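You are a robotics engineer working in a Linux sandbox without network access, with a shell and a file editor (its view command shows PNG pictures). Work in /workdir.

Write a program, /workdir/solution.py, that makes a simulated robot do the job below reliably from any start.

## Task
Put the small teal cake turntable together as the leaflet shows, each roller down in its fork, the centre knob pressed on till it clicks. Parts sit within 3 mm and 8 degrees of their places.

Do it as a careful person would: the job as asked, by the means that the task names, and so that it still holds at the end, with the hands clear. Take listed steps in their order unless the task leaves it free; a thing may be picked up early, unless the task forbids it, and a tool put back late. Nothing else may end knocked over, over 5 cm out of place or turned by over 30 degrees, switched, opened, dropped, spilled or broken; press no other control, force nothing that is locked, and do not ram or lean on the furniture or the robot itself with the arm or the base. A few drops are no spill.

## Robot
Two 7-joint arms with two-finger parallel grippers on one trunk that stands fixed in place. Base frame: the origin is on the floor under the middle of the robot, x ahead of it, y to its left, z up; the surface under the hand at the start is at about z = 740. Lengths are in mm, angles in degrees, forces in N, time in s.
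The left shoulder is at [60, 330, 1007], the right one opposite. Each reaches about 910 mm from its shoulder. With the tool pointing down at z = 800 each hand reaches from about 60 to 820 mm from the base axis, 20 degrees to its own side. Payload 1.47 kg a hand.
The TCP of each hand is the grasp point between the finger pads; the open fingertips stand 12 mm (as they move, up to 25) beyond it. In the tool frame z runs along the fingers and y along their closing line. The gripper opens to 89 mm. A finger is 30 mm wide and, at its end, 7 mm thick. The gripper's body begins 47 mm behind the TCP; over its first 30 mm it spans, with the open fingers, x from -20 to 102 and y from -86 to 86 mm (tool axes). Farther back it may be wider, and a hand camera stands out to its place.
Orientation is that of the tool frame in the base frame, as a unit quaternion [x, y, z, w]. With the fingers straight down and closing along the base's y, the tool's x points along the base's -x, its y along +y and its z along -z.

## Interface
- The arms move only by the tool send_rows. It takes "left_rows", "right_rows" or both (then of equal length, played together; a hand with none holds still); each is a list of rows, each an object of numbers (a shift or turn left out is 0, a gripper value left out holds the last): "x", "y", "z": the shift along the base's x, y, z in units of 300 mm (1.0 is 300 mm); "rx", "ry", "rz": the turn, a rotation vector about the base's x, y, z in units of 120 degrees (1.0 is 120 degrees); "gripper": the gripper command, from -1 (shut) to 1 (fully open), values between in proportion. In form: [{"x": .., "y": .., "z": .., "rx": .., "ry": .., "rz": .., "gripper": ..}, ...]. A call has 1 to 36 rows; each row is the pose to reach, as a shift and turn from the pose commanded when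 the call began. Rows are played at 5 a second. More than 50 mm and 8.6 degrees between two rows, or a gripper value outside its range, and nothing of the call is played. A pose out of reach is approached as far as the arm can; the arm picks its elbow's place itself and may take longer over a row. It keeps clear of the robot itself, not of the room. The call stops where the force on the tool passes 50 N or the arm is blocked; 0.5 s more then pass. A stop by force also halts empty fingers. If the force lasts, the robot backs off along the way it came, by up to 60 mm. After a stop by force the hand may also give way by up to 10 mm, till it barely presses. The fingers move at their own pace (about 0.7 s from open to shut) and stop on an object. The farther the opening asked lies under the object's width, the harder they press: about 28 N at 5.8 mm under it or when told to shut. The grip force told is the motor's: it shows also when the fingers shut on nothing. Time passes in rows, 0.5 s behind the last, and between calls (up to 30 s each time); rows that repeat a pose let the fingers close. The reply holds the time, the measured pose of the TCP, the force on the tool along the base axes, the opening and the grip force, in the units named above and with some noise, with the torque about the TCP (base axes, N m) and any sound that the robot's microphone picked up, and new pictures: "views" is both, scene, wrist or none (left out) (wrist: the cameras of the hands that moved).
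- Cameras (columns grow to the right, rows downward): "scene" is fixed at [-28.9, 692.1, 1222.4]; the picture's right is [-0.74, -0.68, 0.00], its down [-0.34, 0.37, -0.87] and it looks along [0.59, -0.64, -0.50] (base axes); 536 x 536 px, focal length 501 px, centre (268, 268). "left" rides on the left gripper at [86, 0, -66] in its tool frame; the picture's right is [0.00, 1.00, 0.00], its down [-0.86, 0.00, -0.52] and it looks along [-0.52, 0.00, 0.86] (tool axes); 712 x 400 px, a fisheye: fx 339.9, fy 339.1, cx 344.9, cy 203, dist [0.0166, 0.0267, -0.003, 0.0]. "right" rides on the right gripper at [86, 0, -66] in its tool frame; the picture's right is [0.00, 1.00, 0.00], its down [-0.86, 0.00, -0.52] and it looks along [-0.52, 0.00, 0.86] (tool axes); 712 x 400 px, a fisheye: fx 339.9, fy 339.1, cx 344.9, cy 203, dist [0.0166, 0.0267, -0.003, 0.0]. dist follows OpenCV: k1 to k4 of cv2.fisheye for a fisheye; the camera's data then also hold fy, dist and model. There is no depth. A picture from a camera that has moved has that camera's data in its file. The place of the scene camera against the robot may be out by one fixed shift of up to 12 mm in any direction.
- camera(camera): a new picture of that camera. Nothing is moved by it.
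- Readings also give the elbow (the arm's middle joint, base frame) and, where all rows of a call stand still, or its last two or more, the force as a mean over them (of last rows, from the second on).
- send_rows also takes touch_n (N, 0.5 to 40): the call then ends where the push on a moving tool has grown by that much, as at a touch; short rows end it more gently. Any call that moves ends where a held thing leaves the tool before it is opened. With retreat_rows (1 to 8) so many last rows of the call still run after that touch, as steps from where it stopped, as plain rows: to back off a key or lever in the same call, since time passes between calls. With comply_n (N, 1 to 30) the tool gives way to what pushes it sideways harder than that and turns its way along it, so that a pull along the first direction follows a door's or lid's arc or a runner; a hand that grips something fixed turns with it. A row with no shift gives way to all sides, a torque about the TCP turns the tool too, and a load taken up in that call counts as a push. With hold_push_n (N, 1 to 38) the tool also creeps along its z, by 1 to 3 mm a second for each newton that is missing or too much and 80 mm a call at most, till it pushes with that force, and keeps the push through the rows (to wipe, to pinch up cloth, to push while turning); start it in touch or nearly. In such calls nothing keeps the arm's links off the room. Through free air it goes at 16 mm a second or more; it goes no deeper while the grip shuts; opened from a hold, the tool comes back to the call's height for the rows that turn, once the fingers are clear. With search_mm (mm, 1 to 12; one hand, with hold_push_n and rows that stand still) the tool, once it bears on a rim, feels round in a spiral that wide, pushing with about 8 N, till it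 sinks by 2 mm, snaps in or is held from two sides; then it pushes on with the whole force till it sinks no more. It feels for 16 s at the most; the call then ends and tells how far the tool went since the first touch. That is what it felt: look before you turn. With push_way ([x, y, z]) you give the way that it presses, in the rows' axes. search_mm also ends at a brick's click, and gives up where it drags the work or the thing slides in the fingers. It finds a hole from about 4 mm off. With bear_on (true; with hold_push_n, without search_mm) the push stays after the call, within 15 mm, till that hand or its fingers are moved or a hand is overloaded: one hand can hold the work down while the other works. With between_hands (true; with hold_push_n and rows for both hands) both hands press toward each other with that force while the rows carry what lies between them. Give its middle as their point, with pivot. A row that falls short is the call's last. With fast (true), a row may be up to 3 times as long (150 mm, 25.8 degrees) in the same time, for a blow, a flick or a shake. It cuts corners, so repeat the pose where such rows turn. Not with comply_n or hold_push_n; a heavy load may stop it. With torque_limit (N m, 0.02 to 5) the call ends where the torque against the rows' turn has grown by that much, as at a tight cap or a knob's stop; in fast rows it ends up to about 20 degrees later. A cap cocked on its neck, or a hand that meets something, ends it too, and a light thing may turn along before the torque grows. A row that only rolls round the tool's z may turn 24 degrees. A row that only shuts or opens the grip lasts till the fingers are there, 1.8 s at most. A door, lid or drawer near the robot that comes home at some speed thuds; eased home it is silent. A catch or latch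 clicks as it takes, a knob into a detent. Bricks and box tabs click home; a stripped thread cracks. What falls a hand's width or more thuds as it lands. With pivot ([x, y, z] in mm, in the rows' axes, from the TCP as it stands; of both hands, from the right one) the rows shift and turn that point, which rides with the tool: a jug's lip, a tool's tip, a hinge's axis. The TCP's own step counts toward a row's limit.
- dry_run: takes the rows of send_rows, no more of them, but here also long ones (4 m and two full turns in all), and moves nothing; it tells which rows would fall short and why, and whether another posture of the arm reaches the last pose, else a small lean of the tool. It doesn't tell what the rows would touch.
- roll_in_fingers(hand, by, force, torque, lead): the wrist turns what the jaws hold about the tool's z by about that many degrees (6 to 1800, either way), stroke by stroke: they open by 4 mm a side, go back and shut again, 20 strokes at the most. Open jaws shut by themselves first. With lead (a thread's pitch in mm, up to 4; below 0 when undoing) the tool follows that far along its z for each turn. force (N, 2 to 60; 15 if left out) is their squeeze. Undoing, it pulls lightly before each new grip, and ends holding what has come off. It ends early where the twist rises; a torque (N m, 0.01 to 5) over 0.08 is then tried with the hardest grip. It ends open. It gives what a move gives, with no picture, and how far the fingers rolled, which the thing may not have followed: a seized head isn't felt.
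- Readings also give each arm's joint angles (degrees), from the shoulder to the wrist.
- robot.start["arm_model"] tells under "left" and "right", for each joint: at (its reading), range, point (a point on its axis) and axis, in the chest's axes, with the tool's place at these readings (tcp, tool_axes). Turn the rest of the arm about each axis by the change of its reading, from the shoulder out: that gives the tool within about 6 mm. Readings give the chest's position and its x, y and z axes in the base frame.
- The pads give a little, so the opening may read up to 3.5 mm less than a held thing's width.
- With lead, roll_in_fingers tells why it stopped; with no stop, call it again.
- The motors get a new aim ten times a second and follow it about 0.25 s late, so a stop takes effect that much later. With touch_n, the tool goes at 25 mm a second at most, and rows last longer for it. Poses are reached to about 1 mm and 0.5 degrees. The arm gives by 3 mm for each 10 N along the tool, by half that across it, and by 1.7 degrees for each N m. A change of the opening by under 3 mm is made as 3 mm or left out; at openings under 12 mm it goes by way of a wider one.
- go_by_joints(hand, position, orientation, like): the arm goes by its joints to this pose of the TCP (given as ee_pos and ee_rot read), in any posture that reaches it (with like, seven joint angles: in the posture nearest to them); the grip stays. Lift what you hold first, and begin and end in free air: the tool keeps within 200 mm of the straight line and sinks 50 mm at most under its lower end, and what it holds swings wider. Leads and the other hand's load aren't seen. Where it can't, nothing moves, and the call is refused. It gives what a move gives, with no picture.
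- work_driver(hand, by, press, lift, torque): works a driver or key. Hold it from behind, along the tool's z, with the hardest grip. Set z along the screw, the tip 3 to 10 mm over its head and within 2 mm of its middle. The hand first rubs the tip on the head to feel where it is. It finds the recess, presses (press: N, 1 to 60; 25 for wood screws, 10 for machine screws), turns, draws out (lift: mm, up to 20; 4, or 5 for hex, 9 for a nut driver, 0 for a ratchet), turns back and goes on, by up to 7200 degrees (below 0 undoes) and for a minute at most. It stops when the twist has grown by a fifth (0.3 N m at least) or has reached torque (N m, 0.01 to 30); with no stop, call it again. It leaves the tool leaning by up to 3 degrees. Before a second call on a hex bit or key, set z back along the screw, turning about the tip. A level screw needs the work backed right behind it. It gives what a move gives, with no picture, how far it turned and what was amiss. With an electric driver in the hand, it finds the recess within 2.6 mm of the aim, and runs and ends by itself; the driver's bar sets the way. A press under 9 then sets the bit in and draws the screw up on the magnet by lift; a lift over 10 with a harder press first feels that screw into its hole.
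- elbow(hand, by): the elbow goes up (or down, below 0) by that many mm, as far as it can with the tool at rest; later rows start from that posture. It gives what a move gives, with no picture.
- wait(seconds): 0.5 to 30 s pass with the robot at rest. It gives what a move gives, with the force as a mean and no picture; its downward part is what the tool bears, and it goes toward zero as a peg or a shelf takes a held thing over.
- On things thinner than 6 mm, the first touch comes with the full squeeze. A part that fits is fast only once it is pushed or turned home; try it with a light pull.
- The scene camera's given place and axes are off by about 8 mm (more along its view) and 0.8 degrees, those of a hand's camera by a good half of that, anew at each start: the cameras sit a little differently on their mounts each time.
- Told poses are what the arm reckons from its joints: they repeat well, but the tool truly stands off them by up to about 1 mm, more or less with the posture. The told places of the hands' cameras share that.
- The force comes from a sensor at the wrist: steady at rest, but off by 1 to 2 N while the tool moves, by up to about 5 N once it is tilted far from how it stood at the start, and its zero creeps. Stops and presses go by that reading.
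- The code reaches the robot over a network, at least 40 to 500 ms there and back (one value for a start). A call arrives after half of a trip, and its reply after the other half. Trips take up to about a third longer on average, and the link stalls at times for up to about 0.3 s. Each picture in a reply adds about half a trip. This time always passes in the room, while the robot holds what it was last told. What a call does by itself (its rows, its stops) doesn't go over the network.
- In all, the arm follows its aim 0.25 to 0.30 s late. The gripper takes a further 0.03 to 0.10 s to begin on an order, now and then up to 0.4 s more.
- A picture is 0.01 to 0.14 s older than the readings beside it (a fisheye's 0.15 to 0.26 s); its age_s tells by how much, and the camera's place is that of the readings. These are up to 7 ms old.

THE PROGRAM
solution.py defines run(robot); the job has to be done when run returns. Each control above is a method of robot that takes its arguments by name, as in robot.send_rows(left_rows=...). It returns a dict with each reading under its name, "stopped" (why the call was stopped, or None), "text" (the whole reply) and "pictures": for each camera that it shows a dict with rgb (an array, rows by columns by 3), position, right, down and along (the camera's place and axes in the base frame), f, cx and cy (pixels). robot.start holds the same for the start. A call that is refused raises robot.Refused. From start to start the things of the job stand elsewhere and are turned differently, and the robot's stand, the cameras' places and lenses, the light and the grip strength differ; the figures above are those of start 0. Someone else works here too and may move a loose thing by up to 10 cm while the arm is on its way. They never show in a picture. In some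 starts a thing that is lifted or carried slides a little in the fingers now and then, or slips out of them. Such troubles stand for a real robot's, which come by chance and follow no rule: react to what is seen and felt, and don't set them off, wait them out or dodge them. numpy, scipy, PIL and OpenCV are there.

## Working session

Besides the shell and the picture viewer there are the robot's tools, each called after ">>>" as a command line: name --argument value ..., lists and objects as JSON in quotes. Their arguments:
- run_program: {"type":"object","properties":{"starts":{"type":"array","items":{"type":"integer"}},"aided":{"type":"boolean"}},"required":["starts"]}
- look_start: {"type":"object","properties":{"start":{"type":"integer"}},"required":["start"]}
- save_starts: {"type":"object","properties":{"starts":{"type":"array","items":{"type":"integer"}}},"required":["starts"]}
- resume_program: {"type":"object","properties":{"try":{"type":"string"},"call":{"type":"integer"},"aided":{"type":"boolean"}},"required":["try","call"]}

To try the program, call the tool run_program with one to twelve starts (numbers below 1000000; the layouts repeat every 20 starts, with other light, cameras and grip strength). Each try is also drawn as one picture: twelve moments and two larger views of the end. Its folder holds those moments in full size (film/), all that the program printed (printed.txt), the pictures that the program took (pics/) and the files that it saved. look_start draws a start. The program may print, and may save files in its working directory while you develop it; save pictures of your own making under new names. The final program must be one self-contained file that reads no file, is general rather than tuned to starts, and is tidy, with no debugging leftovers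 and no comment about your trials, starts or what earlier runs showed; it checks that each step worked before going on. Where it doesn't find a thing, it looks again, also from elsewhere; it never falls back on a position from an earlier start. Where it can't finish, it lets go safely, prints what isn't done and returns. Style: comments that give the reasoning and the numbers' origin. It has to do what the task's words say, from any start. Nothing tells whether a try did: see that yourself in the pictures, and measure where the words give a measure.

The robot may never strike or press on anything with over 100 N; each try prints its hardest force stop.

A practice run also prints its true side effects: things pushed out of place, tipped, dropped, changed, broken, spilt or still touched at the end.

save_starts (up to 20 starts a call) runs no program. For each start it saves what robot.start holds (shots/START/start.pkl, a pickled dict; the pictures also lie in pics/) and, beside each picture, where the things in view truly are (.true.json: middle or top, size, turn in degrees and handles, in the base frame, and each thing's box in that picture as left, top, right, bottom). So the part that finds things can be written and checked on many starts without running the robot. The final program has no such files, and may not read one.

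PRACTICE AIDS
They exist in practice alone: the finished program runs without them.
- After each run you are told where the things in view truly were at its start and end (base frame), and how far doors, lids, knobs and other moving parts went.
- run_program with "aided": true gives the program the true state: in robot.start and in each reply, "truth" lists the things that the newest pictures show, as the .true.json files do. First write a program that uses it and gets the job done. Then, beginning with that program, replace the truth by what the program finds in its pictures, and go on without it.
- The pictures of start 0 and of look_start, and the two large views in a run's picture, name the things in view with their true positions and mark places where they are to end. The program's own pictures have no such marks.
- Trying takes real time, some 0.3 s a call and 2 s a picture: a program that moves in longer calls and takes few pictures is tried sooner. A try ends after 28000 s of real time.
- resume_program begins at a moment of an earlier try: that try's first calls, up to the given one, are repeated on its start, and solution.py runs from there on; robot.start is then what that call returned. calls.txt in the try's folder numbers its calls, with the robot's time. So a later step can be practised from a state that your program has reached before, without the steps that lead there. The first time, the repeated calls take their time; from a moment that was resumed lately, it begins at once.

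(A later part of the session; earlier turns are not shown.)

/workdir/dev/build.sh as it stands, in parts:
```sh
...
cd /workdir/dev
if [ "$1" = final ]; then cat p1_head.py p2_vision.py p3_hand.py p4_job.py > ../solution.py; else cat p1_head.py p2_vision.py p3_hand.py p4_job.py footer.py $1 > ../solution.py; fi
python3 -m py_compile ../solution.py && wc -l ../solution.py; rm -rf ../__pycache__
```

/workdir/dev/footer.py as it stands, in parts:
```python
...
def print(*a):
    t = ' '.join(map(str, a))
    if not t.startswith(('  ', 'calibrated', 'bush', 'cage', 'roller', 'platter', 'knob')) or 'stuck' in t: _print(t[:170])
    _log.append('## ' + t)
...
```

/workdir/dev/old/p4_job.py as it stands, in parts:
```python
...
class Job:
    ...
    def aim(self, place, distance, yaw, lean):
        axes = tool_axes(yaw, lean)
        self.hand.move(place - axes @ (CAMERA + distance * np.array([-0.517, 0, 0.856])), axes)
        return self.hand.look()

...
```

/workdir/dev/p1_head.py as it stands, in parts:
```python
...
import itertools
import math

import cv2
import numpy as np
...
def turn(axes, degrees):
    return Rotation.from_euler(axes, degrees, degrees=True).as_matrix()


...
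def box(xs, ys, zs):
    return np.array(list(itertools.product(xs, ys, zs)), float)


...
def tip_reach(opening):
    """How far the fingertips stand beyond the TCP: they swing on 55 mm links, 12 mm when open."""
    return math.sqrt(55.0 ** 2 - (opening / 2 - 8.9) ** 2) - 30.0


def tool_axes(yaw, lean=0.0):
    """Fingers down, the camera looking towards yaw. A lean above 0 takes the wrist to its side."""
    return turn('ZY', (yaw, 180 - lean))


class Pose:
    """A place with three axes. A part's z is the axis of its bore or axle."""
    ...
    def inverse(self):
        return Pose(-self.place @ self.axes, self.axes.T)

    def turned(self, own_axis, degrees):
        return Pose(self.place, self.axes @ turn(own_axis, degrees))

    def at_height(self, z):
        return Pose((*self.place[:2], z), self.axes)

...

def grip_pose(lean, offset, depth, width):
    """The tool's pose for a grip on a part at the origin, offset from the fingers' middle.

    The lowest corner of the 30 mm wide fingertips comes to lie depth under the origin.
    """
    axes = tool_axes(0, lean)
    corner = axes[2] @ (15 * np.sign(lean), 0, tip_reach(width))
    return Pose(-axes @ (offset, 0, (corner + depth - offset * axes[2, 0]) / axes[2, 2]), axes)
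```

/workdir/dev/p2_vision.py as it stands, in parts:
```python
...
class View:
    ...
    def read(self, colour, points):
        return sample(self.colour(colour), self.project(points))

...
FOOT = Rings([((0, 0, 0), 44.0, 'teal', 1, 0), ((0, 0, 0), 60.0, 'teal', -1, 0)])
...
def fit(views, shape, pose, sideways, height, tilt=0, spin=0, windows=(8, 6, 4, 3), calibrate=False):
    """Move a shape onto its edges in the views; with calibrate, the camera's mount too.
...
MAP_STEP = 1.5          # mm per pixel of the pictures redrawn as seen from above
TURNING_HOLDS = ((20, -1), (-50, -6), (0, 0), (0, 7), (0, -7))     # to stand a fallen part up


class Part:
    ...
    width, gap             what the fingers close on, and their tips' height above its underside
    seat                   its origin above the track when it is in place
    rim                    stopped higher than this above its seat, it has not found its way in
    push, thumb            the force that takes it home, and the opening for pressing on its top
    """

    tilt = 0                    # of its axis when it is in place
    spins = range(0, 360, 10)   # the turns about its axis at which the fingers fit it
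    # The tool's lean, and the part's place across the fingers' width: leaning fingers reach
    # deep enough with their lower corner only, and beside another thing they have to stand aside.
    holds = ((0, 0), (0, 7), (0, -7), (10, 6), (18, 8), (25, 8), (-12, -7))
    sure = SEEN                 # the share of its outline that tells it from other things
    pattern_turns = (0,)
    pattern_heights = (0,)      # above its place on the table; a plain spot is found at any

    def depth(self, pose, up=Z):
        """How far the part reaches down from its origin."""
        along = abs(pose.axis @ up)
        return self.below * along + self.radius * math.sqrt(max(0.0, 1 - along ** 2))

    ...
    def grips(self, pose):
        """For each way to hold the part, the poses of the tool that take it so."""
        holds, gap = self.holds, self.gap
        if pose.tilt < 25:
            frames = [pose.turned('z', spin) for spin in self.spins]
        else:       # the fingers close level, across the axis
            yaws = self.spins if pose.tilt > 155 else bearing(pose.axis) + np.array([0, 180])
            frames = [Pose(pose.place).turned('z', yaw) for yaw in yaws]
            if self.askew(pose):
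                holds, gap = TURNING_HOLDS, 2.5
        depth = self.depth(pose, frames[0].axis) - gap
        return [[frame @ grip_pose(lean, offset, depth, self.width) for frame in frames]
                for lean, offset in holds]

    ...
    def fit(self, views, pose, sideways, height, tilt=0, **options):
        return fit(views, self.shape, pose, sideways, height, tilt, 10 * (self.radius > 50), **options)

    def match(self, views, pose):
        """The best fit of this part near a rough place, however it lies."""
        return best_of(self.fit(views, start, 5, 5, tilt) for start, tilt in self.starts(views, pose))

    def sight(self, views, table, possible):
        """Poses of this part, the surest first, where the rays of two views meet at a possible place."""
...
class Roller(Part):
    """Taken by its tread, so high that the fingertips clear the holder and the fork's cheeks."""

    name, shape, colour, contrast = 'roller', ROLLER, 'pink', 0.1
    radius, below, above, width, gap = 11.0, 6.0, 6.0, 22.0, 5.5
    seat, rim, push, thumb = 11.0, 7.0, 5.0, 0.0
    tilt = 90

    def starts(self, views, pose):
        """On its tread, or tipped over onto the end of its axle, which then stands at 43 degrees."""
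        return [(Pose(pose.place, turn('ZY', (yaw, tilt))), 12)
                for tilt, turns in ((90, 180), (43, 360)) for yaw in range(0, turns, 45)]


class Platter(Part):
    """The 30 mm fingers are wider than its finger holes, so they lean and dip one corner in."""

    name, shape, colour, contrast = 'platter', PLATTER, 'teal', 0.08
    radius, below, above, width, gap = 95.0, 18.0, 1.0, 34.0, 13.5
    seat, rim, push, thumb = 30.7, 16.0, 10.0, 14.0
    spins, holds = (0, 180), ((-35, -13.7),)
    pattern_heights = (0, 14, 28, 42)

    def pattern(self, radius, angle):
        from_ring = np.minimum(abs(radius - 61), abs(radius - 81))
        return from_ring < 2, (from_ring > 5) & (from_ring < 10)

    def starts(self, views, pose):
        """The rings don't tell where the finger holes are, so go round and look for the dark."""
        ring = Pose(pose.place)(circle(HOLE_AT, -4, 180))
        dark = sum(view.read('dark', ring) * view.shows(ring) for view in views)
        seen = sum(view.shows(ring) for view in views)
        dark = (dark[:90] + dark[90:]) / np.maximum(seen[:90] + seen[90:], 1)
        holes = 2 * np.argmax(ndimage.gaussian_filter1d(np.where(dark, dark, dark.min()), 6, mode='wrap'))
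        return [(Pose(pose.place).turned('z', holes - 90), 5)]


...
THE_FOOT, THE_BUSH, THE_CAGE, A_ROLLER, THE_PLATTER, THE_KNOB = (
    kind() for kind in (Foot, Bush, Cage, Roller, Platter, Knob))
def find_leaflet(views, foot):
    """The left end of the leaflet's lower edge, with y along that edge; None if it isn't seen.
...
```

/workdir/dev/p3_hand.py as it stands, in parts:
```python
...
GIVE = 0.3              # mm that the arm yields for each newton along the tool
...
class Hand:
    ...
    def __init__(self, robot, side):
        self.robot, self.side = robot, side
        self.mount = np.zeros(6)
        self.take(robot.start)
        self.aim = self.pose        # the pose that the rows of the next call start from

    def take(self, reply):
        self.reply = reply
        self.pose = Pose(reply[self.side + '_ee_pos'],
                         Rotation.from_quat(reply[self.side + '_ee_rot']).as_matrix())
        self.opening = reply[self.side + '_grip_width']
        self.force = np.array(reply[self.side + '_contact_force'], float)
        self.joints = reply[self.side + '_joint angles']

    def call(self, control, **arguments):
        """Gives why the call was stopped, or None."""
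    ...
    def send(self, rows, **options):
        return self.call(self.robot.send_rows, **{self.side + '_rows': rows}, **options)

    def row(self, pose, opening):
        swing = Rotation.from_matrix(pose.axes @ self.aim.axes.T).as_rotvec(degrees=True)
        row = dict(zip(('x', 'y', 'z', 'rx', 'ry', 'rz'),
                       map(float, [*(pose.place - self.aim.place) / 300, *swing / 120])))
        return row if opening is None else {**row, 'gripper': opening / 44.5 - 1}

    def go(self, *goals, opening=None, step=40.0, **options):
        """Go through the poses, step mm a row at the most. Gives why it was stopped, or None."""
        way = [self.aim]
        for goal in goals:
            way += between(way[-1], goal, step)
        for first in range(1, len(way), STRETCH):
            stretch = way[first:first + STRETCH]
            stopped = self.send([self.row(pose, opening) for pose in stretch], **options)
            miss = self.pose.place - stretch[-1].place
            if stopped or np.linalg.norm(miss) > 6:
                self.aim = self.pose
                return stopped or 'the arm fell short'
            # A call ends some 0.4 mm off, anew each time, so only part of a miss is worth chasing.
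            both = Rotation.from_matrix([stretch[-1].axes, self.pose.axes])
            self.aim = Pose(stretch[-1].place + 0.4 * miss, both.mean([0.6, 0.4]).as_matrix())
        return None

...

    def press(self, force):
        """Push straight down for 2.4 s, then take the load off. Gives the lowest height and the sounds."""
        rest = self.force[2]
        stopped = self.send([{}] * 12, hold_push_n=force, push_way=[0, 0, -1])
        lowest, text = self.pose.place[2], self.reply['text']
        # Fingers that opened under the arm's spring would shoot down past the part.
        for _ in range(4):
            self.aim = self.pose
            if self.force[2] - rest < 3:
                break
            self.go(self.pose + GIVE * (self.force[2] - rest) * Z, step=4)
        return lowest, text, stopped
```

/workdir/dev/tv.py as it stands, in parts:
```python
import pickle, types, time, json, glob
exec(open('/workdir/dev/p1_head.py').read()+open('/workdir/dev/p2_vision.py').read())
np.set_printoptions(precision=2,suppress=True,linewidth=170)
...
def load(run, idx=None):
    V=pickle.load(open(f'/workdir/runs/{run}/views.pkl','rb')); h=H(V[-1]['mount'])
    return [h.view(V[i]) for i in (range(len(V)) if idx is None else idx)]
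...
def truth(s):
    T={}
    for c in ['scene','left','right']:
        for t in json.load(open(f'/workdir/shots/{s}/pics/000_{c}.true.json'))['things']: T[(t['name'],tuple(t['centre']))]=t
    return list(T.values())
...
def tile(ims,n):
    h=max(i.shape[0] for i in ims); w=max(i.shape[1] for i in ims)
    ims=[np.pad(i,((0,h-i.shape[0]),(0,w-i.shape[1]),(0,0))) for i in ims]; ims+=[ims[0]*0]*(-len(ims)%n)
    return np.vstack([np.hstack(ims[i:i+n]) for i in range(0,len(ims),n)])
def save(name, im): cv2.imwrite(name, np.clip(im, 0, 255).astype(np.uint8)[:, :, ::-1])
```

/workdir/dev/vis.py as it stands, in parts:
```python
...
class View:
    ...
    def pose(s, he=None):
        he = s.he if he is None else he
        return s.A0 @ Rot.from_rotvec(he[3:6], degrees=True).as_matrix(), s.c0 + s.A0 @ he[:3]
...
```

View /tmp/a.png

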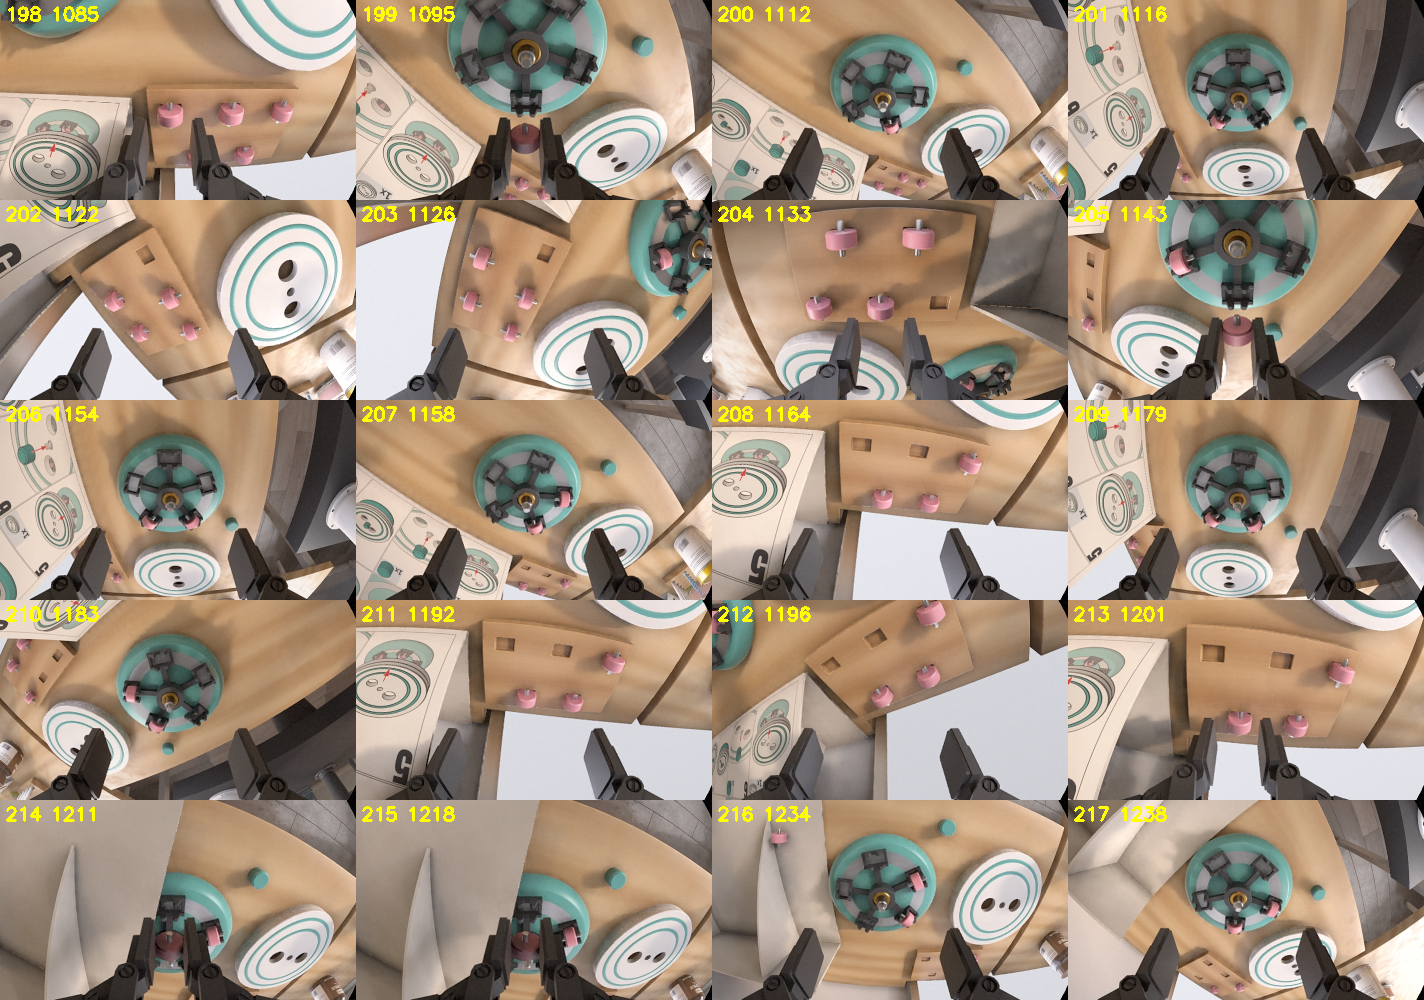

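```bash
cd /workdir && cat > dev/t13.py <<'E'
exec(open('/workdir/dev/tv.py').read())
import re,sys
st=pickle.load(open('/workdir/shots/3/start.pkl','rb')); M=st['arm_model']['left']
print({k:v for k,v in st.items() if 'chest' in k})
def fk(j):
    P=np.array(M['point']+[M['tcp']],float); A=np.array(M['axis'],float); T=np.array(M['tool_axes']).T
    for i in range(7):
        R=Rotation.from_rotvec(A[i]/np.linalg.norm(A[i])*np.radians(j[i]-M['at'][i])).as_matrix()
        P[i+1:]=(P[i+1:]-P[i])@R.T+P[i]; A[i+1:]=A[i+1:]@R.T; T=R@T
    return P+[0,0,1007.1],A,T
def swivel(P):
    s,e,w=P[1],P[3],P[5]; u=(w-s)/np.linalg.norm(w-s); d=e-s-u*((e-s)@u); up=Z-u*u[2]; up/=np.linalg.norm(up); left=np.cross(up,u)
    return math.degrees(math.atan2(d@left,d@up))
if __name__=='__main__':
  for line in open(f'/workdir/runs/{sys.argv[1]}/log.txt'):
    m=re.match(r'([\d.]+) l .* at \[(.*?)\] yaw (-?\d+) lean (-?\d+) .* j (\[.*?\])',line)
    if m and float(sys.argv[2])<float(m[1])<float(sys.argv[3]):
        j=eval(m[5]); P,A,T=fk(j); print(m[1],m[2],'yaw',m[3],'lean',m[4],j,'elbow',P[3].round(),'wrist',P[5].round(),'swivel',round(swivel(P)))
E
python3 dev/t13.py 021_start3 1070 1216 | cut -c1-190
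```

```text
{'chest position': [-0.0, 0.2, 1006.9], 'chest axes': [[1.0, 0.0004, 0.0], [-0.0004, 1.0, 0.0], [0.0, 0.0, 1.0]]}
1070.6 459.6 232.  897.2 yaw 85 lean -0 [4, -6, 10, 136, 2, 50, -83] elbow [  80.  320. 1304.] wrist [ 384.  247. 1143.] swivel -1
1075.3 588.3 342.2 845.  yaw 40 lean 12 [-4, 15, 5, 122, -16, 34, -127] elbow [ 186.  334. 1277.] wrist [ 477.  326. 1079.] swivel 1
1079.4 583.3 364.1 844.9 yaw -10 lean 12 [-58, 23, 54, 125, -28, 33, -175] elbow [ 172.  429. 1265.] wrist [ 460.  394. 1068.] swivel 19
1083.8 610.  359.3 806.6 yaw 2 lean -0 [-44, 37, 46, 107, -34, 51, -159] elbow [ 234.  446. 1219.] wrist [ 538.  388. 1052.] swivel 26
1086.1 610.1 359.4 800.9 yaw 2 lean 0 [-43, 37, 46, 107, -34, 50, -159] elbow [ 236.  443. 1219.] wrist [ 538.  380. 1052.] swivel 26
1088.0 609.5 359.9 778.6 yaw 2 lean -0 [-42, 40, 44, 107, -36, 48, -158] elbow [ 246.  448. 1207.] wrist [ 540.  385. 1025.] swivel 27
1089.6 609.1 359.8 778.3 yaw 2 lean -0 [-42, 40, 44, 107, -36, 48, -158] elbow [ 246.  448. 1207.] wrist [ 540.  385. 1025.] swivel 27
1090.7 609.6 359.3 794.5 yaw 2 lean -0 [-43, 38, 45, 107, -35, 50, -158] elbow [ 239.  446. 1215.] wrist [ 539.  387. 1042.] swivel 26
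1094.2 495.7 297.5 836.9 yaw 49 lean 0 [-51, 10, 56, 134, -12, 41, -118] elbow [ 144.  365. 1291.] wrist [ 422.  312. 1082.] swivel 8
1100.0 495.3 298.1 793.4 yaw 50 lean 0 [-46, 17, 49, 135, -23, 36, -110] elbow [ 171.  388. 1277.] wrist [ 424.  327. 1041.] swivel 13
1101.1 495.3 298.1 793.4 yaw 50 lean 0 [-46, 17, 49, 135, -23, 36, -110] elbow [ 171.  388. 1277.] wrist [ 424.  327. 1041.] swivel 13
1102.6 495.7 298.4 844.9 yaw 50 lean 0 [-52, 8, 56, 134, -10, 42, -119] elbow [ 137.  358. 1293.] wrist [ 420.  316. 1089.] swivel 7
1105.5 369.5 299.8 970.1 yaw 50 lean 0 [-40, -42, 38, 144, 25, 72, -148] elbow [ -46.  199. 1252.] wrist [ 296.  273. 1220.] swivel -33
1108.1 419.8 399.6 969.6 yaw 15 lean -10 [42, -18, -48, 127, -12, 76, -165] elbow [  44.  397. 1297.] wrist [ 387.  408. 1226.] swivel 16
1111.2 438.9 244.1 898.3 yaw 35 lean -0 [46, -12, -32, 140, -8, 50, -126] elbow [  68.  362. 1303.] wrist [ 366.  266. 1144.] swivel 7
1115.3 459.2 232.4 897.6 yaw 85 lean 0 [41, -7, -27, 136, -4, 50, -78] elbow [  84.  341. 1304.] wrist [ 385.  256. 1144.] swivel 3
1120.5 603.  406.9 848.2 yaw 65 lean 0 [21, 26, -32, 108, 17, 51, -134] elbow [ 227.  296. 1251.] wrist [ 529.  378. 1092.] swivel -14
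1124.5 610.5 406.5 849.3 yaw 115 lean 0 [28, 30, -41, 105, 24, 54, -89] elbow [ 236.  276. 1241.] wrist [ 540.  374. 1097.] swivel -19
1131.6 599.5 413.3 805.6 yaw 183 lean 0 [33, 37, -48, 108, 35, 51, -29] elbow [ 253.  252. 1220.] wrist [ 535.  378. 1054.] swivel -27
1133.8 599.6 412.9 801.1 yaw 183 lean -0 [33, 37, -47, 108, 36, 50, -29] elbow [ 253.  251. 1220.] wrist [ 536.  372. 1050.] swivel -26
1135.7 599.9 413.  778.7 yaw 183 lean -0 [32, 40, -45, 108, 38, 48, -30] elbow [ 263.  247. 1208.] wrist [ 538.  367. 1024.] swivel -27
1137.3 600.  413.  778.9 yaw 183 lean -0 [32, 40, -45, 108, 38, 48, -30] elbow [ 263.  247. 1208.] wrist [ 538.  367. 1024.] swivel -27
1138.4 600.2 413.5 795.9 yaw 183 lean -0 [33, 38, -48, 108, 37, 50, -30] elbow [ 256.  250. 1216.] wrist [ 535.  378. 1047.] swivel -27
1141.5 431.5 309.  838.  yaw 121 lean 0 [58, -10, -55, 147, -13, 40, -46] elbow [  85.  371. 1301.] wrist [ 358.  323. 1085.] swivel 8
1147.4 431.5 308.6 793.9 yaw 122 lean 0 [60, 2, -57, 149, 4, 30, -58] elbow [ 118.  319. 1299.] wrist [ 356.  314. 1041.] swivel -2
1148.5 431.4 308.6 793.9 yaw 122 lean 0 [60, 2, -57, 149, 4, 30, -58] elbow [ 118.  319. 1299.] wrist [ 356.  314. 1041.] swivel -2
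1150.0 432.1 308.6 844.9 yaw 122 lean -0 [56, -11, -54, 146, -14, 41, -45] elbow [  81.  375. 1301.] wrist [ 361.  330. 1093.] swivel 9
1152.8 459.2 231.7 897.9 yaw 85 lean 0 [69, -10, -54, 136, -11, 51, -72] elbow [  92.  364. 1301.] wrist [ 387.  260. 1141.] swivel 9
1157.0 439.2 243.3 897.6 yaw 35 lean -0 [74, -20, -59, 139, -21, 53, -115] elbow [  83.  414. 1292.] wrist [ 373.  281. 1146.] swivel 19
1162.8 639.6 385.  844.5 yaw 10 lean 12 [125, -37, -123, 110, -47, 44, -145] elbow [ 210.  468. 1224.] wrist [ 521.  403. 1074.] swivel 31
1167.1 644.5 400.2 844.9 yaw -28 lean 12 [110, -82, -87, 103, -83, 79, -175] elbow [ 208.  584. 1050.] wrist [ 537.  461. 1068.] swivel 85
1171.8 370.3 301.3 970.1 yaw -28 lean 12 [79, -82, -51, 149, -57, 91, -154] elbow [  46.  618. 1080.] wrist [ 283.  387. 1197.] swivel 86
1173.9 420.2 399.9 970.5 yaw 15 lean -10 [42, -18, -48, 127, -12, 76, -165] elbow [  44.  397. 1297.] wrist [ 387.  408. 1226.] swivel 16
1177.4 463.9 231.9 897.7 yaw 95 lean -0 [40, -6, -26, 135, -3, 50, -70] elbow [  87.  337. 1303.] wrist [ 389.  254. 1145.] swivel 3
1181.5 484.3 244.1 897.8 yaw 145 lean -0 [36, -2, -24, 131, -1, 51, -23] elbow [ 103.  325. 1302.] wrist [ 410.  258. 1145.] swivel 1
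1189.3 574.9 385.2 843.9 yaw 10 lean 12 [104, -43, -103, 123, -60, 49, -136] elbow [ 160.  520. 1213.] wrist [ 465.  414. 1074.] swivel 42
1191.0 639.7 385.  845.2 yaw 10 lean 12 [117, -49, -110, 108, -61, 54, -138] elbow [ 210.  515. 1186.] wrist [ 527.  414. 1074.] swivel 46
1194.5 644.3 401.3 844.5 yaw -28 lean 12 [110, -82, -87, 102, -82, 79, -176] elbow [ 208.  584. 1050.] wrist [ 539.  466. 1069.] swivel 85
1199.6 658.2 385.8 807.3 yaw 9 lean -0 [124, -78, -95, 89, -79, 87, -138] elbow [ 264.  539. 1063.] wrist [ 595.  422. 1052.] swivel 78
1201.9 658.5 386.4 800.9 yaw 7 lean 0 [124, -78, -95, 90, -79, 86, -141] elbow [ 264.  539. 1063.] wrist [ 593.  416. 1050.] swivel 78
1203.8 657.9 388.1 777.7 yaw 5 lean 0 [123, -80, -97, 90, -81, 84, -143] elbow [ 261.  545. 1052.] wrist [ 592.  429. 1024.] swivel 78
1205.4 657.8 388.  779.  yaw 5 lean 0 [123, -80, -96, 90, -81, 84, -143] elbow [ 261.  544. 1052.] wrist [ 592.  428. 1031.] swivel 79
1206.5 658.2 387.4 794.9 yaw 5 lean 0 [123, -79, -95, 90, -79, 85, -143] elbow [ 261.  543. 1058.] wrist [ 592.  426. 1044.] swivel 79
1210.2 404.  245.  838.4 yaw 15 lean -0 [101, -74, -78, 144, -71, 84, -100] elbow [ 164.  594. 1098.] wrist [ 372.  311. 1087.] swivel 76
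1215.5 403.8 243.6 808.8 yaw 15 lean 0 [101, -73, -84, 145, -75, 80, -99] elbow [ 164.  593. 1098.] wrist [ 374.  315. 1055.] swivel 74
```

```bash
cd /workdir && cat > dev/t12.py <<'E'
exec(open('/workdir/dev/tv.py').read())
V=pickle.load(open('/workdir/runs/021_start3/views.pkl','rb'))
ims=[]
for i in (208,211,212,213):
    im=V[i]['rgb']; im=(255*(im/255.)**.7).astype(np.uint8).copy(); cv2.putText(im,f"{i} {V[i]['time']:.0f}",(5,20),0,.6,(255,255,0),2); ims.append(im)
save('/tmp/a.png',tile(ims,2))
for t in truth(3): print(t['name'],t['centre'],t.get('size'),t.get('turn'), {k:v for k,v in t.items() if k not in('name','centre','size','turn','box')})
E
python3 dev/t12.py | cut -c1-200; ls runs/021_start3/film; sed -n 1,50p runs/021_start3/log.txt | cut -c1-150
```

```text
turntable foot [470.0, 165.0, 771.0] [160.0, 160.0, 62.0] None {'yaw': -86.0, 'tilt': 0, 'foot_top_z': [740.0, 802.0]}
bronze bush [338.0, 193.0, 749.0] [22.0, 22.0, 19.0] None {'yaw': 83.0, 'tilt': 0, 'foot_top_z': [740.0, 759.0]}
roller cage [445.0, -39.0, 749.0] [123.0, 129.0, 18.0] None {'yaw': 164.0, 'tilt': 0, 'foot_top_z': [740.0, 758.0]}
turntable roller [603.0, 469.0, 759.0] [22.0, 22.0, 26.0] None {'yaw': -87.0, 'tilt': 90, 'foot_top_z': [747.0, 771.0]}
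turntable roller [606.0, 415.0, 759.0] [22.0, 22.0, 26.0] None {'yaw': -87.0, 'tilt': 90, 'foot_top_z': [747.0, 771.0]}
turntable roller [610.0, 361.0, 759.0] [22.0, 22.0, 26.0] None {'yaw': -87.0, 'tilt': 90, 'foot_top_z': [747.0, 771.0]}
turntable roller [663.0, 445.0, 759.0] [22.0, 22.0, 26.0] None {'yaw': -87.0, 'tilt': 90, 'foot_top_z': [747.0, 771.0]}
turntable roller [666.0, 391.0, 759.0] [22.0, 22.0, 26.0] None {'yaw': -87.0, 'tilt': 90, 'foot_top_z': [747.0, 771.0]}
small platter [465.0, 468.0, 749.0] [190.0, 190.0, 19.0] None {'yaw': -86.0, 'tilt': 0, 'foot_top_z': [740.0, 759.0]}
centre knob [362.0, 337.0, 747.0] [22.0, 22.0, 15.0] None {'yaw': -147.0, 'tilt': 0, 'foot_top_z': [740.0, 755.0]}
turntable leaflet [668.0, 112.0, 883.0] [420.0, 145.0, 287.0] None {'yaw': -90.0, 'tilt': 0, 'foot_top_z': [740.0, 1027.0]}
cocoa tin [332.0, 680.0, 804.0] [86.0, 86.0, 128.0] None {'yaw': -90.0, 'tilt': 0, 'foot_top_z': [740.0, 868.0]}
silicone seal [495.0, -229.0, 784.0] [40.0, 40.0, 6.0] None {'yaw': -90.0, 'tilt': 0, 'foot_top_z': [781.0, 787.0]}
nozzle holder [495.0, -265.0, 762.0] [130.0, 60.0, 44.0] None {'yaw': -90.0, 'tilt': 0, 'foot_top_z': [740.0, 784.0]}
choc spread jar [572.0, 730.0, 796.0] [78.0, 78.0, 112.0] None {'yaw': -90.0, 'tilt': 0, 'foot_top_z': [740.0, 852.0]}
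star nozzle [495.0, -299.0, 774.0] [39.0, 39.0, 57.0] None {'yaw': -90.0, 'tilt': 0, 'foot_top_z': [746.0, 803.0]}
00_0s.png
01_49s.png
02_83s.png
03_150s.png
04_244s.png
05_350s.png
06_550s.png
07_716s.png
08_891s.png
09_1095s.png
10_1280s.png
11_1535s.png
3.8 r n12  at [ 330.1 -429.7 1059.7] yaw -30 lean 0 f [0.2 0.4 0.2] w 88.8 j [7, -40, -19, 134, -12, 85, -157] 
10.7 l n0 {'hand': 'left', 'position': [420.0, 400.0, 970.0], 'orientation': [-0.13002950065171942, 0.9876721143508956, -0.011376107230962204, -0.0864
11.5 l n1  at [420.5 420.  969.9] yaw 15 lean -10 f [ 0.3 -0.4  0. ] w 88.8 j [42, -18, -51, 126, -12, 76, -168] 
    view 0
14.4 l n4  at [419.4 299.9 970.2] yaw 15 lean -10 f [0.1 0.2 0.1] w 88.8 j [46, -17, -40, 129, -7, 74, -153] 
    view 1
17.2 l n4  at [420.2 168.9 970.2] yaw 15 lean -10 f [-0.2 -0.1  0.6] w 88.8 j [53, -9, -31, 124, 1, 72, -142] 
    view 2
20.1 l n4  at [420.5  40.4 969.5] yaw 15 lean -10 f [0.6 0.1 0.6] w 88.8 j [58, 4, -24, 111, 10, 72, -134] 
    view 3
22.9 l n4  at [420.  -89.2 970. ] yaw 15 lean -10 f [0.1 0.3 0.4] w 88.8 j [64, 21, -22, 90, 16, 76, -127] 
    view 4
26.7 l n7  at [463.8 159.1 857.4] yaw 0 lean -5 f [-0.5 -0.6  0.1] w 88.8 j [49, 7, -27, 128, 7, 51, -163] 
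    view 5
30.8 l n10  at [480.3 192.8 851.8] yaw 70 lean -28 f [-0.4  0.2  0.3] w 88.8 j [41, 12, -35, 126, 40, 59, -130] 
    view 6
34.6 l n9  at [445.5 178.4 853.2] yaw 140 lean -25 f [0.2 0.1 0. ] w 88.8 j [40, -9, -17, 157, 31, 9, -47] 
    view 7
37.8 l n4  at [485.4 145.8 873.5] yaw 140 lean 0 f [ 0.1  0.3 -0.1] w 88.8 j [31, 6, -8, 126, 1, 48, -17] 
    view 8
41.6 l n9  at [457.5 128.8 852.1] yaw 70 lean 12 f [-0.1  0.1 -0.2] w 88.8 j [32, 7, -1, 129, -16, 48, -67] 
    view 9
## calibrated [-0.69  5.77 -2.16 -0.23  0.2   0.01] [474.2 161.5 760.3 tilt 0 to 0 yaw 0] 0.01
45.8 l n3  at [457.4 129.1 969.1] yaw 70 lean 12 f [ 0.4  0.2 -0.2] w 88.8 j [32, -3, 0, 120, -13, 66, -72] 
48.8 l n8  at [360.5 419.6 970.4] yaw 15 lean -10 f [0.  0.  0.2] w 88.8 j [29, -29, -39, 136, -16, 78, -165] 
    view 10
52.2 l n3  at [360.  301.2 970.3] yaw 15 lean -10 f [-0.2  0.   0. ] w 88.8 j [35, -29, -28, 139, -9, 76, -151] 
    view 11
55.1 l n4  at [360.  169.6 970. ] yaw 15 lean -10 f [-0.1  0.1 -0.1] w 88.8 j [44, -20, -18, 134, 1, 72, -138] 
    view 12
58.0 l n4  at [360.3  40.2 970.6] yaw 15 lean -10 f [0.  0.  0.1] w 88.8 j [50, -6, -10, 122, 8, 70, -128] 
    view 13
60.8 l n4  at [359.9 -90.1 970.3] yaw 15 lean -10 f [-0.1 -0.3  0. ] w 88.8 j [54, 12, -4, 101, 10, 71, -118] 
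    view 14
66.0 l n10  at [455.8 255.1 857.3] yaw -0 lean -5 f [-0.1 -0.1  0. ] w 88.8 j [31, 0, -20, 136, 1, 49, -171] 
    view 15
70.0 l n10  at [472.2 287.3 851. ] yaw 70 lean -28 f [-0.2 -0.3  0.1] w 88.8 j [26, 10, -32, 128, 34, 63, -138] 
    view 16
73.9 l n9  at [437.  274.7 853.2] yaw 140 lean -25 f [0.2 0.2 0.3] w 88.8 j [23, -16, -17, 161, 36, 16, -67] 
    view 17
77.6 l n4  at [476.5 241.8 873.3] yaw 140 lean 0 f [-0.1  0.   0. ] w 88.8 j [13, -1, -1, 134, 0, 46, -28] 
    view 18
81.5 l n9  at [448.4 225.9 852.4] yaw 70 lean 12 f [-0.2  0.   0. ] w 88.8 j [16, -2, 3, 141, -17, 43, -78] 
    view 19
## calibrated [ 1.82  2.85 -3.43 -0.24  0.27 -0.03] [461.8 259.8 760.4 tilt 0 to 0 yaw 0] 0.93
90.5 l n6  at [459.1 232.1 897.8] yaw 85 lean -0 f [ 0.   0.2 -0.1] w 88.8 j [14, -6, 0, 136, 0, 50, -81] 
    view 20
94.5 l n10  at [439.5 244.4 897.3] yaw 35 lean -0 f [0.2 0.  0. ] w 88.8 j [17, -10, -4, 140, -1, 50, -132] 
    view 21
##   follow foot [-0.  0. -0.] 0.99
```

View /tmp/a.png

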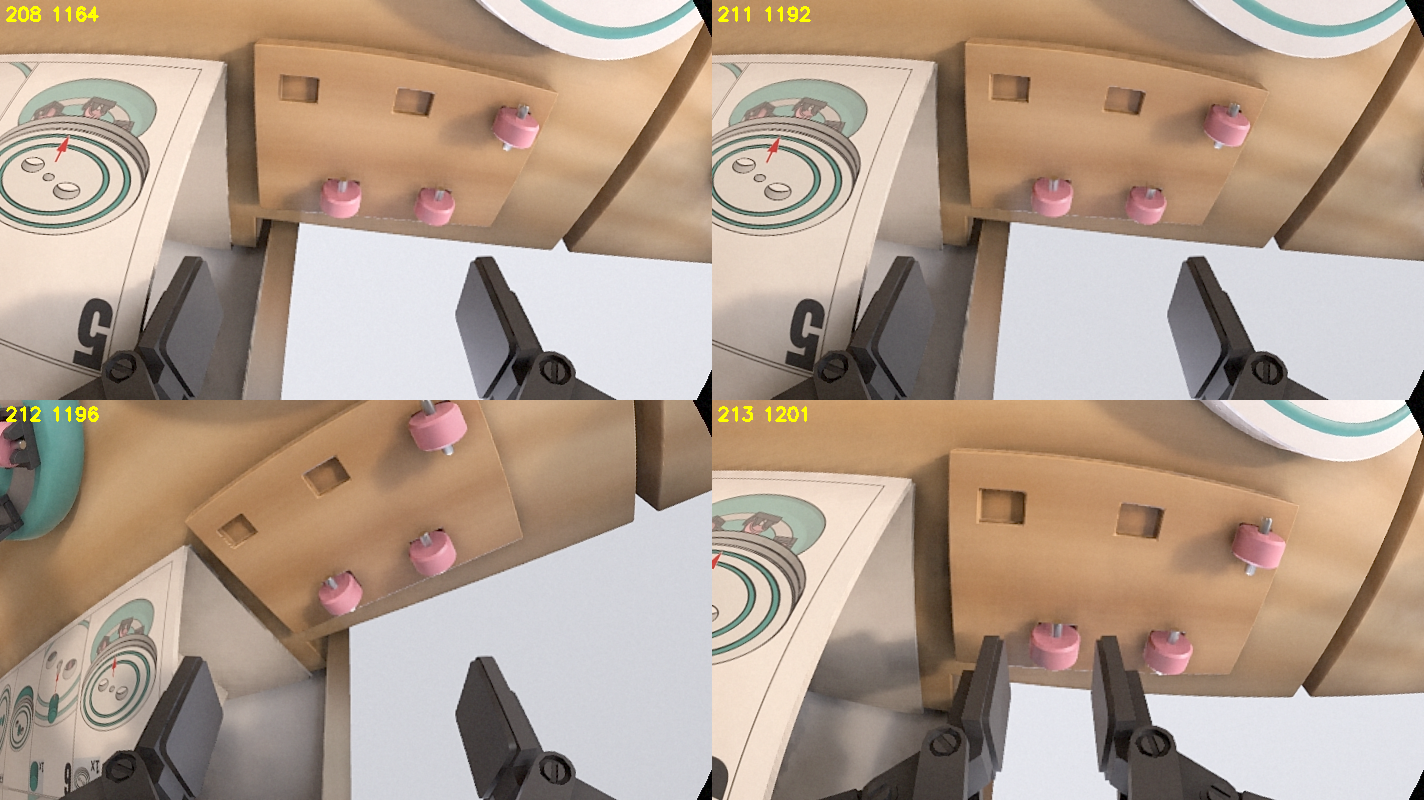

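```bash
cd /workdir && cat dev/t8.py | head -50; cat > dev/t14.py <<'E'
exec(open('/workdir/dev/tv.py').read())
for s in range(20):
    T=truth(s); L=[t for t in T if t['name']=='turntable leaflet']
    R=sorted({tuple(t['centre']) for t in T if t['name']=='turntable roller'}); H_=[t for t in T if t['name']=='roller holder']
    if not L: print(s,'no leaflet'); continue
    L=L[0]; fr=Pose((*L['centre'][:2],740)).turned('z',L['yaw']+90)@Pose((-72.5,210,0))
    yaw=[t['yaw'] for t in T if t['name']=='turntable roller']
    print(s,fr.place[:2],L['yaw'],'ryaw',yaw[:1],[fr.inverse()(np.array(r))[:2].round().astype(int).tolist() for r in R])
E
python3 dev/t14.py
```

```text
from tv import *
import sys
names={'bronze bush':THE_BUSH,'roller cage':THE_CAGE,'turntable roller':A_ROLLER,'small platter':THE_PLATTER,'centre knob':THE_KNOB}
for s in map(int,sys.argv[1:]):
    views=load(f"{'018' if s<10 else '019'}_start{s}"); T=truth(s); h=views[0].hand
    L=[t for t in T if t['name']=='turntable leaflet'][0]
    tc=np.array(L['centre'][:2])+(turn('z',L['yaw']+90)@(-72.5,210,0))[:2]
    t0=time.time()
    foot=THE_FOOT.sight(views[:5],740,lambda p:abs(p[2]-760)<25)[0].at_height(760.3)
    l0=find_leaflet(views[:5],foot)
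    foot,share=fit(views,FOOT,foot,10,1,windows=(16,10,5,3),calibrate=True)
    l1=find_leaflet(views,foot); t1=time.time()
    print(s,'foot z',foot.place[2].round(1),'leaflet',(l0.place[:2]-tc).round(0),(l1.place[:2]-tc).round(1),l1.yaw-L['yaw']-90,f'{t1-t0:.1f}s',end=' | ')
    def possible(p):
        x,y,z=l1.inverse()(p)
        return 0<z<75 and -320<x<110 and -540<y<300 and (y>0 or x<LEAFLET_SLOPE*z-5)
    for n,part in names.items():
        t0=time.time(); F=part.sight(views[:5],foot.place[2]-TRACK_H,possible)
        tr=np.array([t['centre'] for t in T if t['name']==n],float)+(0,0,9*(part is THE_PLATTER))
        e=[np.linalg.norm(tr-p.place,axis=1).min() for p in F]
        print(part.name,' '.join(f'{x:.0f}'+(f'/t{p.tilt:.0f}' if part.askew(p)>8 else '') for x,p in zip(e,F)),f'({time.time()-t0:.1f}s)',end='; ')
    print()
0 [646.5 235. ] -90.0 ryaw [-90.0] [[-24, 64], [-24, 118], [-24, 172], [34, 90], [34, 144]]
1 [696.5 235. ] -90.0 ryaw [-88.0] [[6, 164], [8, 110], [10, 56], [66, 139], [68, 85]]
2 [626.5 187. ] -90.0 ryaw [-90.0] [[30, 108], [30, 162], [30, 216], [88, 135], [88, 189]]
3 [595.5 322. ] -90.0 ryaw [-87.0] [[8, 147], [10, 93], [14, 39], [68, 123], [70, 69]]
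4 [646.5 235. ] -90.0 ryaw [-95.0] [[10, 53], [14, 107], [18, 160], [70, 75], [74, 129]]
5 [546.5 285. ] -90.0 ryaw [-85.0] [[2, 188], [6, 134], [10, 80], [62, 166], [66, 112]]
6 [574.61 228.92] -87.0 ryaw [-105.0] [[14, 121], [30, 172], [47, 223], [77, 128], [94, 179]]
7 [564.85 198.7 ] -89.0 ryaw [-93.0] [[33, 105], [37, 159], [41, 213], [93, 129], [96, 183]]
8 [646.5 235. ] -90.0 ryaw [-77.0] [[-26, 169], [-14, 117], [-2, 64], [36, 156], [50, 104]]
9 [543.18 220.23] -91.0 ryaw [-88.0] [[5, 190], [7, 136], [10, 82], [64, 165], [67, 111]]
10 [646.5 285. ] -90.0 ryaw [-98.0] [[-2, 56], [4, 110], [12, 163], [58, 75], [66, 129]]
11 [646.5 235. ] -90.0 ryaw [-89.0] [[0, 130], [0, 184], [2, 76], [58, 158], [60, 104]]
12 [637.18 228.23] -91.0 ryaw [-94.0] [[4, 93], [6, 147], [9, 201], [63, 118], [66, 171]]
13 [546.5 235. ] -90.0 ryaw [-78.0] [[-16, 161], [-6, 109], [6, 56], [46, 147], [58, 94]]
14 [646.5 235. ] -90.0 ryaw [-90.0] [[10, 60], [10, 114], [10, 168], [68, 87], [68, 141]]
15 [643.59 204.51] -93.0 ryaw [-88.0] [[-16, 181], [-12, 127], [-7, 73], [43, 159], [48, 105]]
16 [629.85 256.7 ] -89.0 ryaw [-83.0] [[20, 148], [25, 95], [31, 41], [80, 127], [85, 74]]
17 [646.5 235. ] -90.0 ryaw [-91.0] [[18, 46], [20, 100], [20, 154], [78, 73], [78, 127]]
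18 [626.22 224.34] -88.0 ryaw [-90.0] [[37, 103], [40, 157], [42, 211], [97, 128], [99, 182]]
19 [546.5 235. ] -90.0 ryaw [-94.0] [[-20, 43], [-18, 97], [-14, 151], [38, 66], [42, 120]]
```

```bash
cd /workdir/dev && grep -ho 'heard[^|]*' ../runs/02*/log.txt | sort | uniq -c; cat > t15.py <<'E'
from tv import *
import sys
for s in map(int,sys.argv[1:]):
    views=load(f"{'018' if s<10 else '019'}_start{s}"); T=truth(s); h=views[0].hand
    L=[t for t in T if t['name']=='turntable leaflet'][0]
    tc=np.array(L['centre'][:2])+(turn('z',L['yaw']+90)@(-72.5,210,0))[:2]
    foot=THE_FOOT.sight(views[:5],740,lambda p:abs(p[2]-760)<25)[0].at_height(760.3)
    foot,share=fit(views,FOOT,foot,10,1,windows=(16,10,5,3),calibrate=True)
    l1=find_leaflet(views,foot)
    print(s,'leaflet',(l1.place[:2]-tc).round(1),round(l1.yaw-L['yaw']-90,1))
E
python3 t15.py 0 1 2 3 4 5 6 7 8 9 > /tmp/o1 & python3 t15.py 10 11 12 13 14 15 16 17 18 19 > /tmp/o2; wait; cat /tmp/o1 /tmp/o2
```

```text
      2 heard: snap
0 leaflet [1.2 2.9] 0.0
1 leaflet [1.6 2.3] 0.0
2 leaflet [0.5 2.5] 0.0
3 leaflet [2.9 2.2] 0.0
4 leaflet [2.  1.3] 0.0
5 leaflet [1.1 1.5] 0.0
6 leaflet [2.5 1. ] 0.0
7 leaflet [0.1 0.1] 0.5
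8 leaflet [ 1.6 -0.2] 0.0
9 leaflet [2.4 3.3] -0.5
10 leaflet [0.6 0.6] 0.0
11 leaflet [1.3 2.9] 0.0
12 leaflet [3.3 2.2] -0.5
13 leaflet [-0.6  1.3] 0.0
14 leaflet [1.2 2.6] 0.0
15 leaflet [0.9 3.5] 0.0
16 leaflet [0.5 2.7] 0.5
17 leaflet [ 0.9 -0.6] 0.0
18 leaflet [-1.   1.8] 1.0
19 leaflet [2.  1.1] 0.0
```

```bash
cd /workdir/dev && cp p2_vision.py p2_v021.py && cp p3_hand.py p3_v021.py && cp p4_job.py p4_v021.py && python3 - <<'E'
import re
def sub(f,a,b,n=1):
    s=open(f).read(); assert s.count(a)>=1,(f,a); assert n!=1 or s.count(a)==1,(f,a,s.count(a)); open(f,'w').write(s.replace(a,b))
# ---- vision
sub('p2_vision.py','''TURNING_HOLDS = ((20, -1), (-50, -6), (0, 0), (0, 7), (0, -7))     # to stand a fallen part up
''','''# A hold is the tool's lean, the part's place across the fingers' width, and the tool's roll to
# the side. Leaning fingers reach deep enough with their lower corner only, and beside another
# thing they have to stand aside. A fallen part is taken so that the wrist can stand it up.
HOLDS = ((0, 0, 0), (0, 7, 0), (0, -7, 0), (10, 6, 0), (18, 8, 0), (25, 8, 0), (-12, -7, 0))
TURNING_HOLDS = ((20, -1, 0), (-50, -6, 0), (0, 0, 0), (0, 7, 0), (0, -7, 0))
''')
sub('p2_vision.py','''    # The tool's lean, and the part's place across the fingers' width: leaning fingers reach
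    # deep enough with their lower corner only, and beside another thing they have to stand aside.
    holds = ((0, 0), (0, 7), (0, -7), (10, 6), (18, 8), (25, 8), (-12, -7))
''','''    holds = HOLDS
''')
sub('p2_vision.py','''        return [[frame @ grip_pose(lean, offset, depth, self.width) for frame in frames]
                for lean, offset in holds]''','''        return [[frame @ grip_pose(*hold, depth, self.width) for frame in frames] for hold in holds]''')
sub('p2_vision.py',"spins, holds = (0, 180), ((-35, -13.7),)","spins, holds = (0, 180), ((-35, -13.7, 0),)")
sub('p2_vision.py','''    tilt = 90

    def starts''','''    tilt = 90
    # On the round tread the tool may roll, which takes its knuckles away from the leaflet's edge.
    holds = HOLDS + tuple((*hold, roll) for hold in ((0, 0), (0, 7), (10, 8)) for roll in (-7, 7))

    def starts''')
sub('p1_head.py','''def grip_pose(lean, offset, depth, width):
    """The tool's pose for a grip on a part at the origin, offset from the fingers' middle.

    The lowest corner of the 30 mm wide fingertips comes to lie depth under the origin.
    """
    axes = tool_axes(0, lean)
    corner = axes[2] @ (15 * np.sign(lean), 0, tip_reach(width))
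''','''def grip_pose(lean, offset, roll, depth, width):
    """The tool's pose for a grip on a part at the origin, offset from the fingers' middle.

    The lowest corner of the open fingertips (30 by 7 mm) comes to lie depth under the origin.
    """
    axes = turn('x', roll) @ tool_axes(0, lean)
    corner = (box((-15, 15), (-width / 2 - 11, width / 2 + 11), (tip_reach(width),)) @ axes[2]).min()
''')
# ---- hand
sub('p3_hand.py','''            miss = self.pose.place - stretch[-1].place
            if stopped or np.linalg.norm(miss) > 6:
                self.aim = self.pose
                return stopped or 'the arm fell short'
            # A call ends some 0.4 mm off, anew each time, so only part of a miss is worth chasing.
            both = Rotation.from_matrix([stretch[-1].axes, self.pose.axes])
''','''            miss = self.pose.place - stretch[-1].place
            both = Rotation.from_matrix([stretch[-1].axes, self.pose.axes])
            if stopped or np.linalg.norm(miss) > 6 or (both[0] * both[1].inv()).magnitude() > 0.045:
                self.aim = self.pose
                return stopped or 'the arm fell short'
            # A call ends some 0.4 mm off, anew each time, so only part of a miss is worth chasing.
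''')
sub('p3_hand.py','''        self.mount = np.zeros(6)
        self.take(robot.start)''','''        self.mount = np.zeros(6)
        self.heard_snap = False
        self.take(robot.start)''')
sub('p3_hand.py','''        self.joints = reply[self.side + '_joint angles']
''','''        self.joints = reply[self.side + '_joint angles']
        self.heard_snap |= bool(re.search(r'heard:.*(snap|click)', reply['text']))
''')
sub('p1_head.py','import math\n','import math\nimport re\n')
s=open('p3_hand.py').read()
s=s[:s.index('    def press(self')]+'''    def press(self, force):
        """Push straight down for 2.4 s, then take the load off."""
        rest = self.force[2]
        self.send([{}] * 12, hold_push_n=force, push_way=[0, 0, -1])
        # Fingers that opened under the arm's spring would shoot down past the part.
        for _ in range(4):
            self.aim = self.pose
            if self.force[2] - rest < 3:
                break
            self.go(self.pose + GIVE * (self.force[2] - rest) * Z, step=4)
'''
s=s.replace('''    def row(self, pose, opening):
        swing = Rotation.from_matrix(pose.axes @ self.aim.axes.T).as_rotvec(degrees=True)
        row = dict(zip(('x', 'y', 'z', 'rx', 'ry', 'rz'),
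                       map(float, [*(pose.place - self.aim.place) / 300, *swing / 120])))
        return row if opening is None else {**row, 'gripper': opening / 44.5 - 1}

    def go(self, *goals, opening=None, step=40.0, **options):''','''    def row(self, pose):
        swing = Rotation.from_matrix(pose.axes @ self.aim.axes.T).as_rotvec(degrees=True)
        return dict(zip(('x', 'y', 'z', 'rx', 'ry', 'rz'),
                        map(float, [*(pose.place - self.aim.place) / 300, *swing / 120])))

    def go(self, *goals, step=40.0, **options):''').replace('self.row(pose, opening)','self.row(pose)')
open('p3_hand.py','w').write(s)
E
grep -n "heard" ../runs/021_start2/log.txt | cut -c1-400; grep -n -B3 -A12 '^## knob' ../runs/021_start2/log.txt | cut -c1-200 | tail -5;  grep -n 'hold_push' ../runs/021_start[124]/log.txt | cut -c1-330
```

```text
514:892.9 l n12 {'hold_push_n': 37.0, 'push_way': [0, 0, -1]} at [516.9  53.5 817.3] yaw 31 lean -0 f [-15.1  10.2  37. ] w 21.6 j [68, 30, -40, 111, 25, 48, -136] heard: snap
501-    view 138
502-##   last look [ 0.3 -0.2 -0. ] 0.99
503-878.0 l n1  at [398.4  63.2 791. ] yaw 0 lean -0 f [ 0.1  0.3 -0.3] w 31.9 j [77, 14, -38, 136, 16, 34, -153] 
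504-880.0 l n6 {'touch_n': 6} at [398.7  63.6 768.8] yaw 0 lean 0 f [ 0.2  0.1 -0.4] w 31.9 j [75, 17, -35, 136, 19, 31, -156] 
505-881.6 l n1  at [398.6  63.7 768.9] yaw 0 lean 0 f [ 0.1  0.1 -0.5] w 21.6 j [75, 17, -35, 137, 19, 30, -156] 
../runs/021_start1/log.txt:241:519.8 l n12 {'hold_push_n': 30.0, 'push_way': [0, 0, -1]} at [591.5 143.2 794.5] yaw 30 lean 18 f [-10.    6.6  26.2] w 34.9 j [47, 28, -26, 118, -7, 25, -118] 
../runs/021_start1/log.txt:257:543.0 l n12 {'hold_push_n': 30.0, 'push_way': [0, 0, -1]} at [593.8 139.6 804. ] yaw 40 lean 0 f [-9.1  1.3 30. ] w 25.0 j [35, 31, -17, 104, 12, 46, -129] 
../runs/021_start1/log.txt:536:894.6 l n12 {'hold_push_n': 37.0, 'push_way': [0, 0, -1]} at [591.1 143.4 816.9] yaw 40 lean -0 f [-17.6   6.9  37.2] w 22.1 j [40, 30, -23, 105, 15, 48, -131] 
../runs/021_start2/log.txt:234:523.3 l n12 {'hold_push_n': 30.0, 'push_way': [0, 0, -1]} at [524.1  57.2 791.6] yaw 30 lean 10 f [-10.5   7.4  29.3] w 34.8 j [43, 25, -11, 117, -8, 34, -110] 
../runs/021_start2/log.txt:514:892.9 l n12 {'hold_push_n': 37.0, 'push_way': [0, 0, -1]} at [516.9  53.5 817.3] yaw 31 lean -0 f [-15.1  10.2  37. ] w 21.6 j [68, 30, -40, 111, 25, 48, -136] heard: snap
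../runs/021_start4/log.txt:376:499.5 l n12 {'hold_push_n': 37.0, 'push_way': [0, 0, -1]} at [491.  111.9 816.4] yaw 30 lean 0 f [-15.6   9.3  37.8] w 21.6 j [49, 17, -22, 124, 10, 41, -130] heard: snap
```

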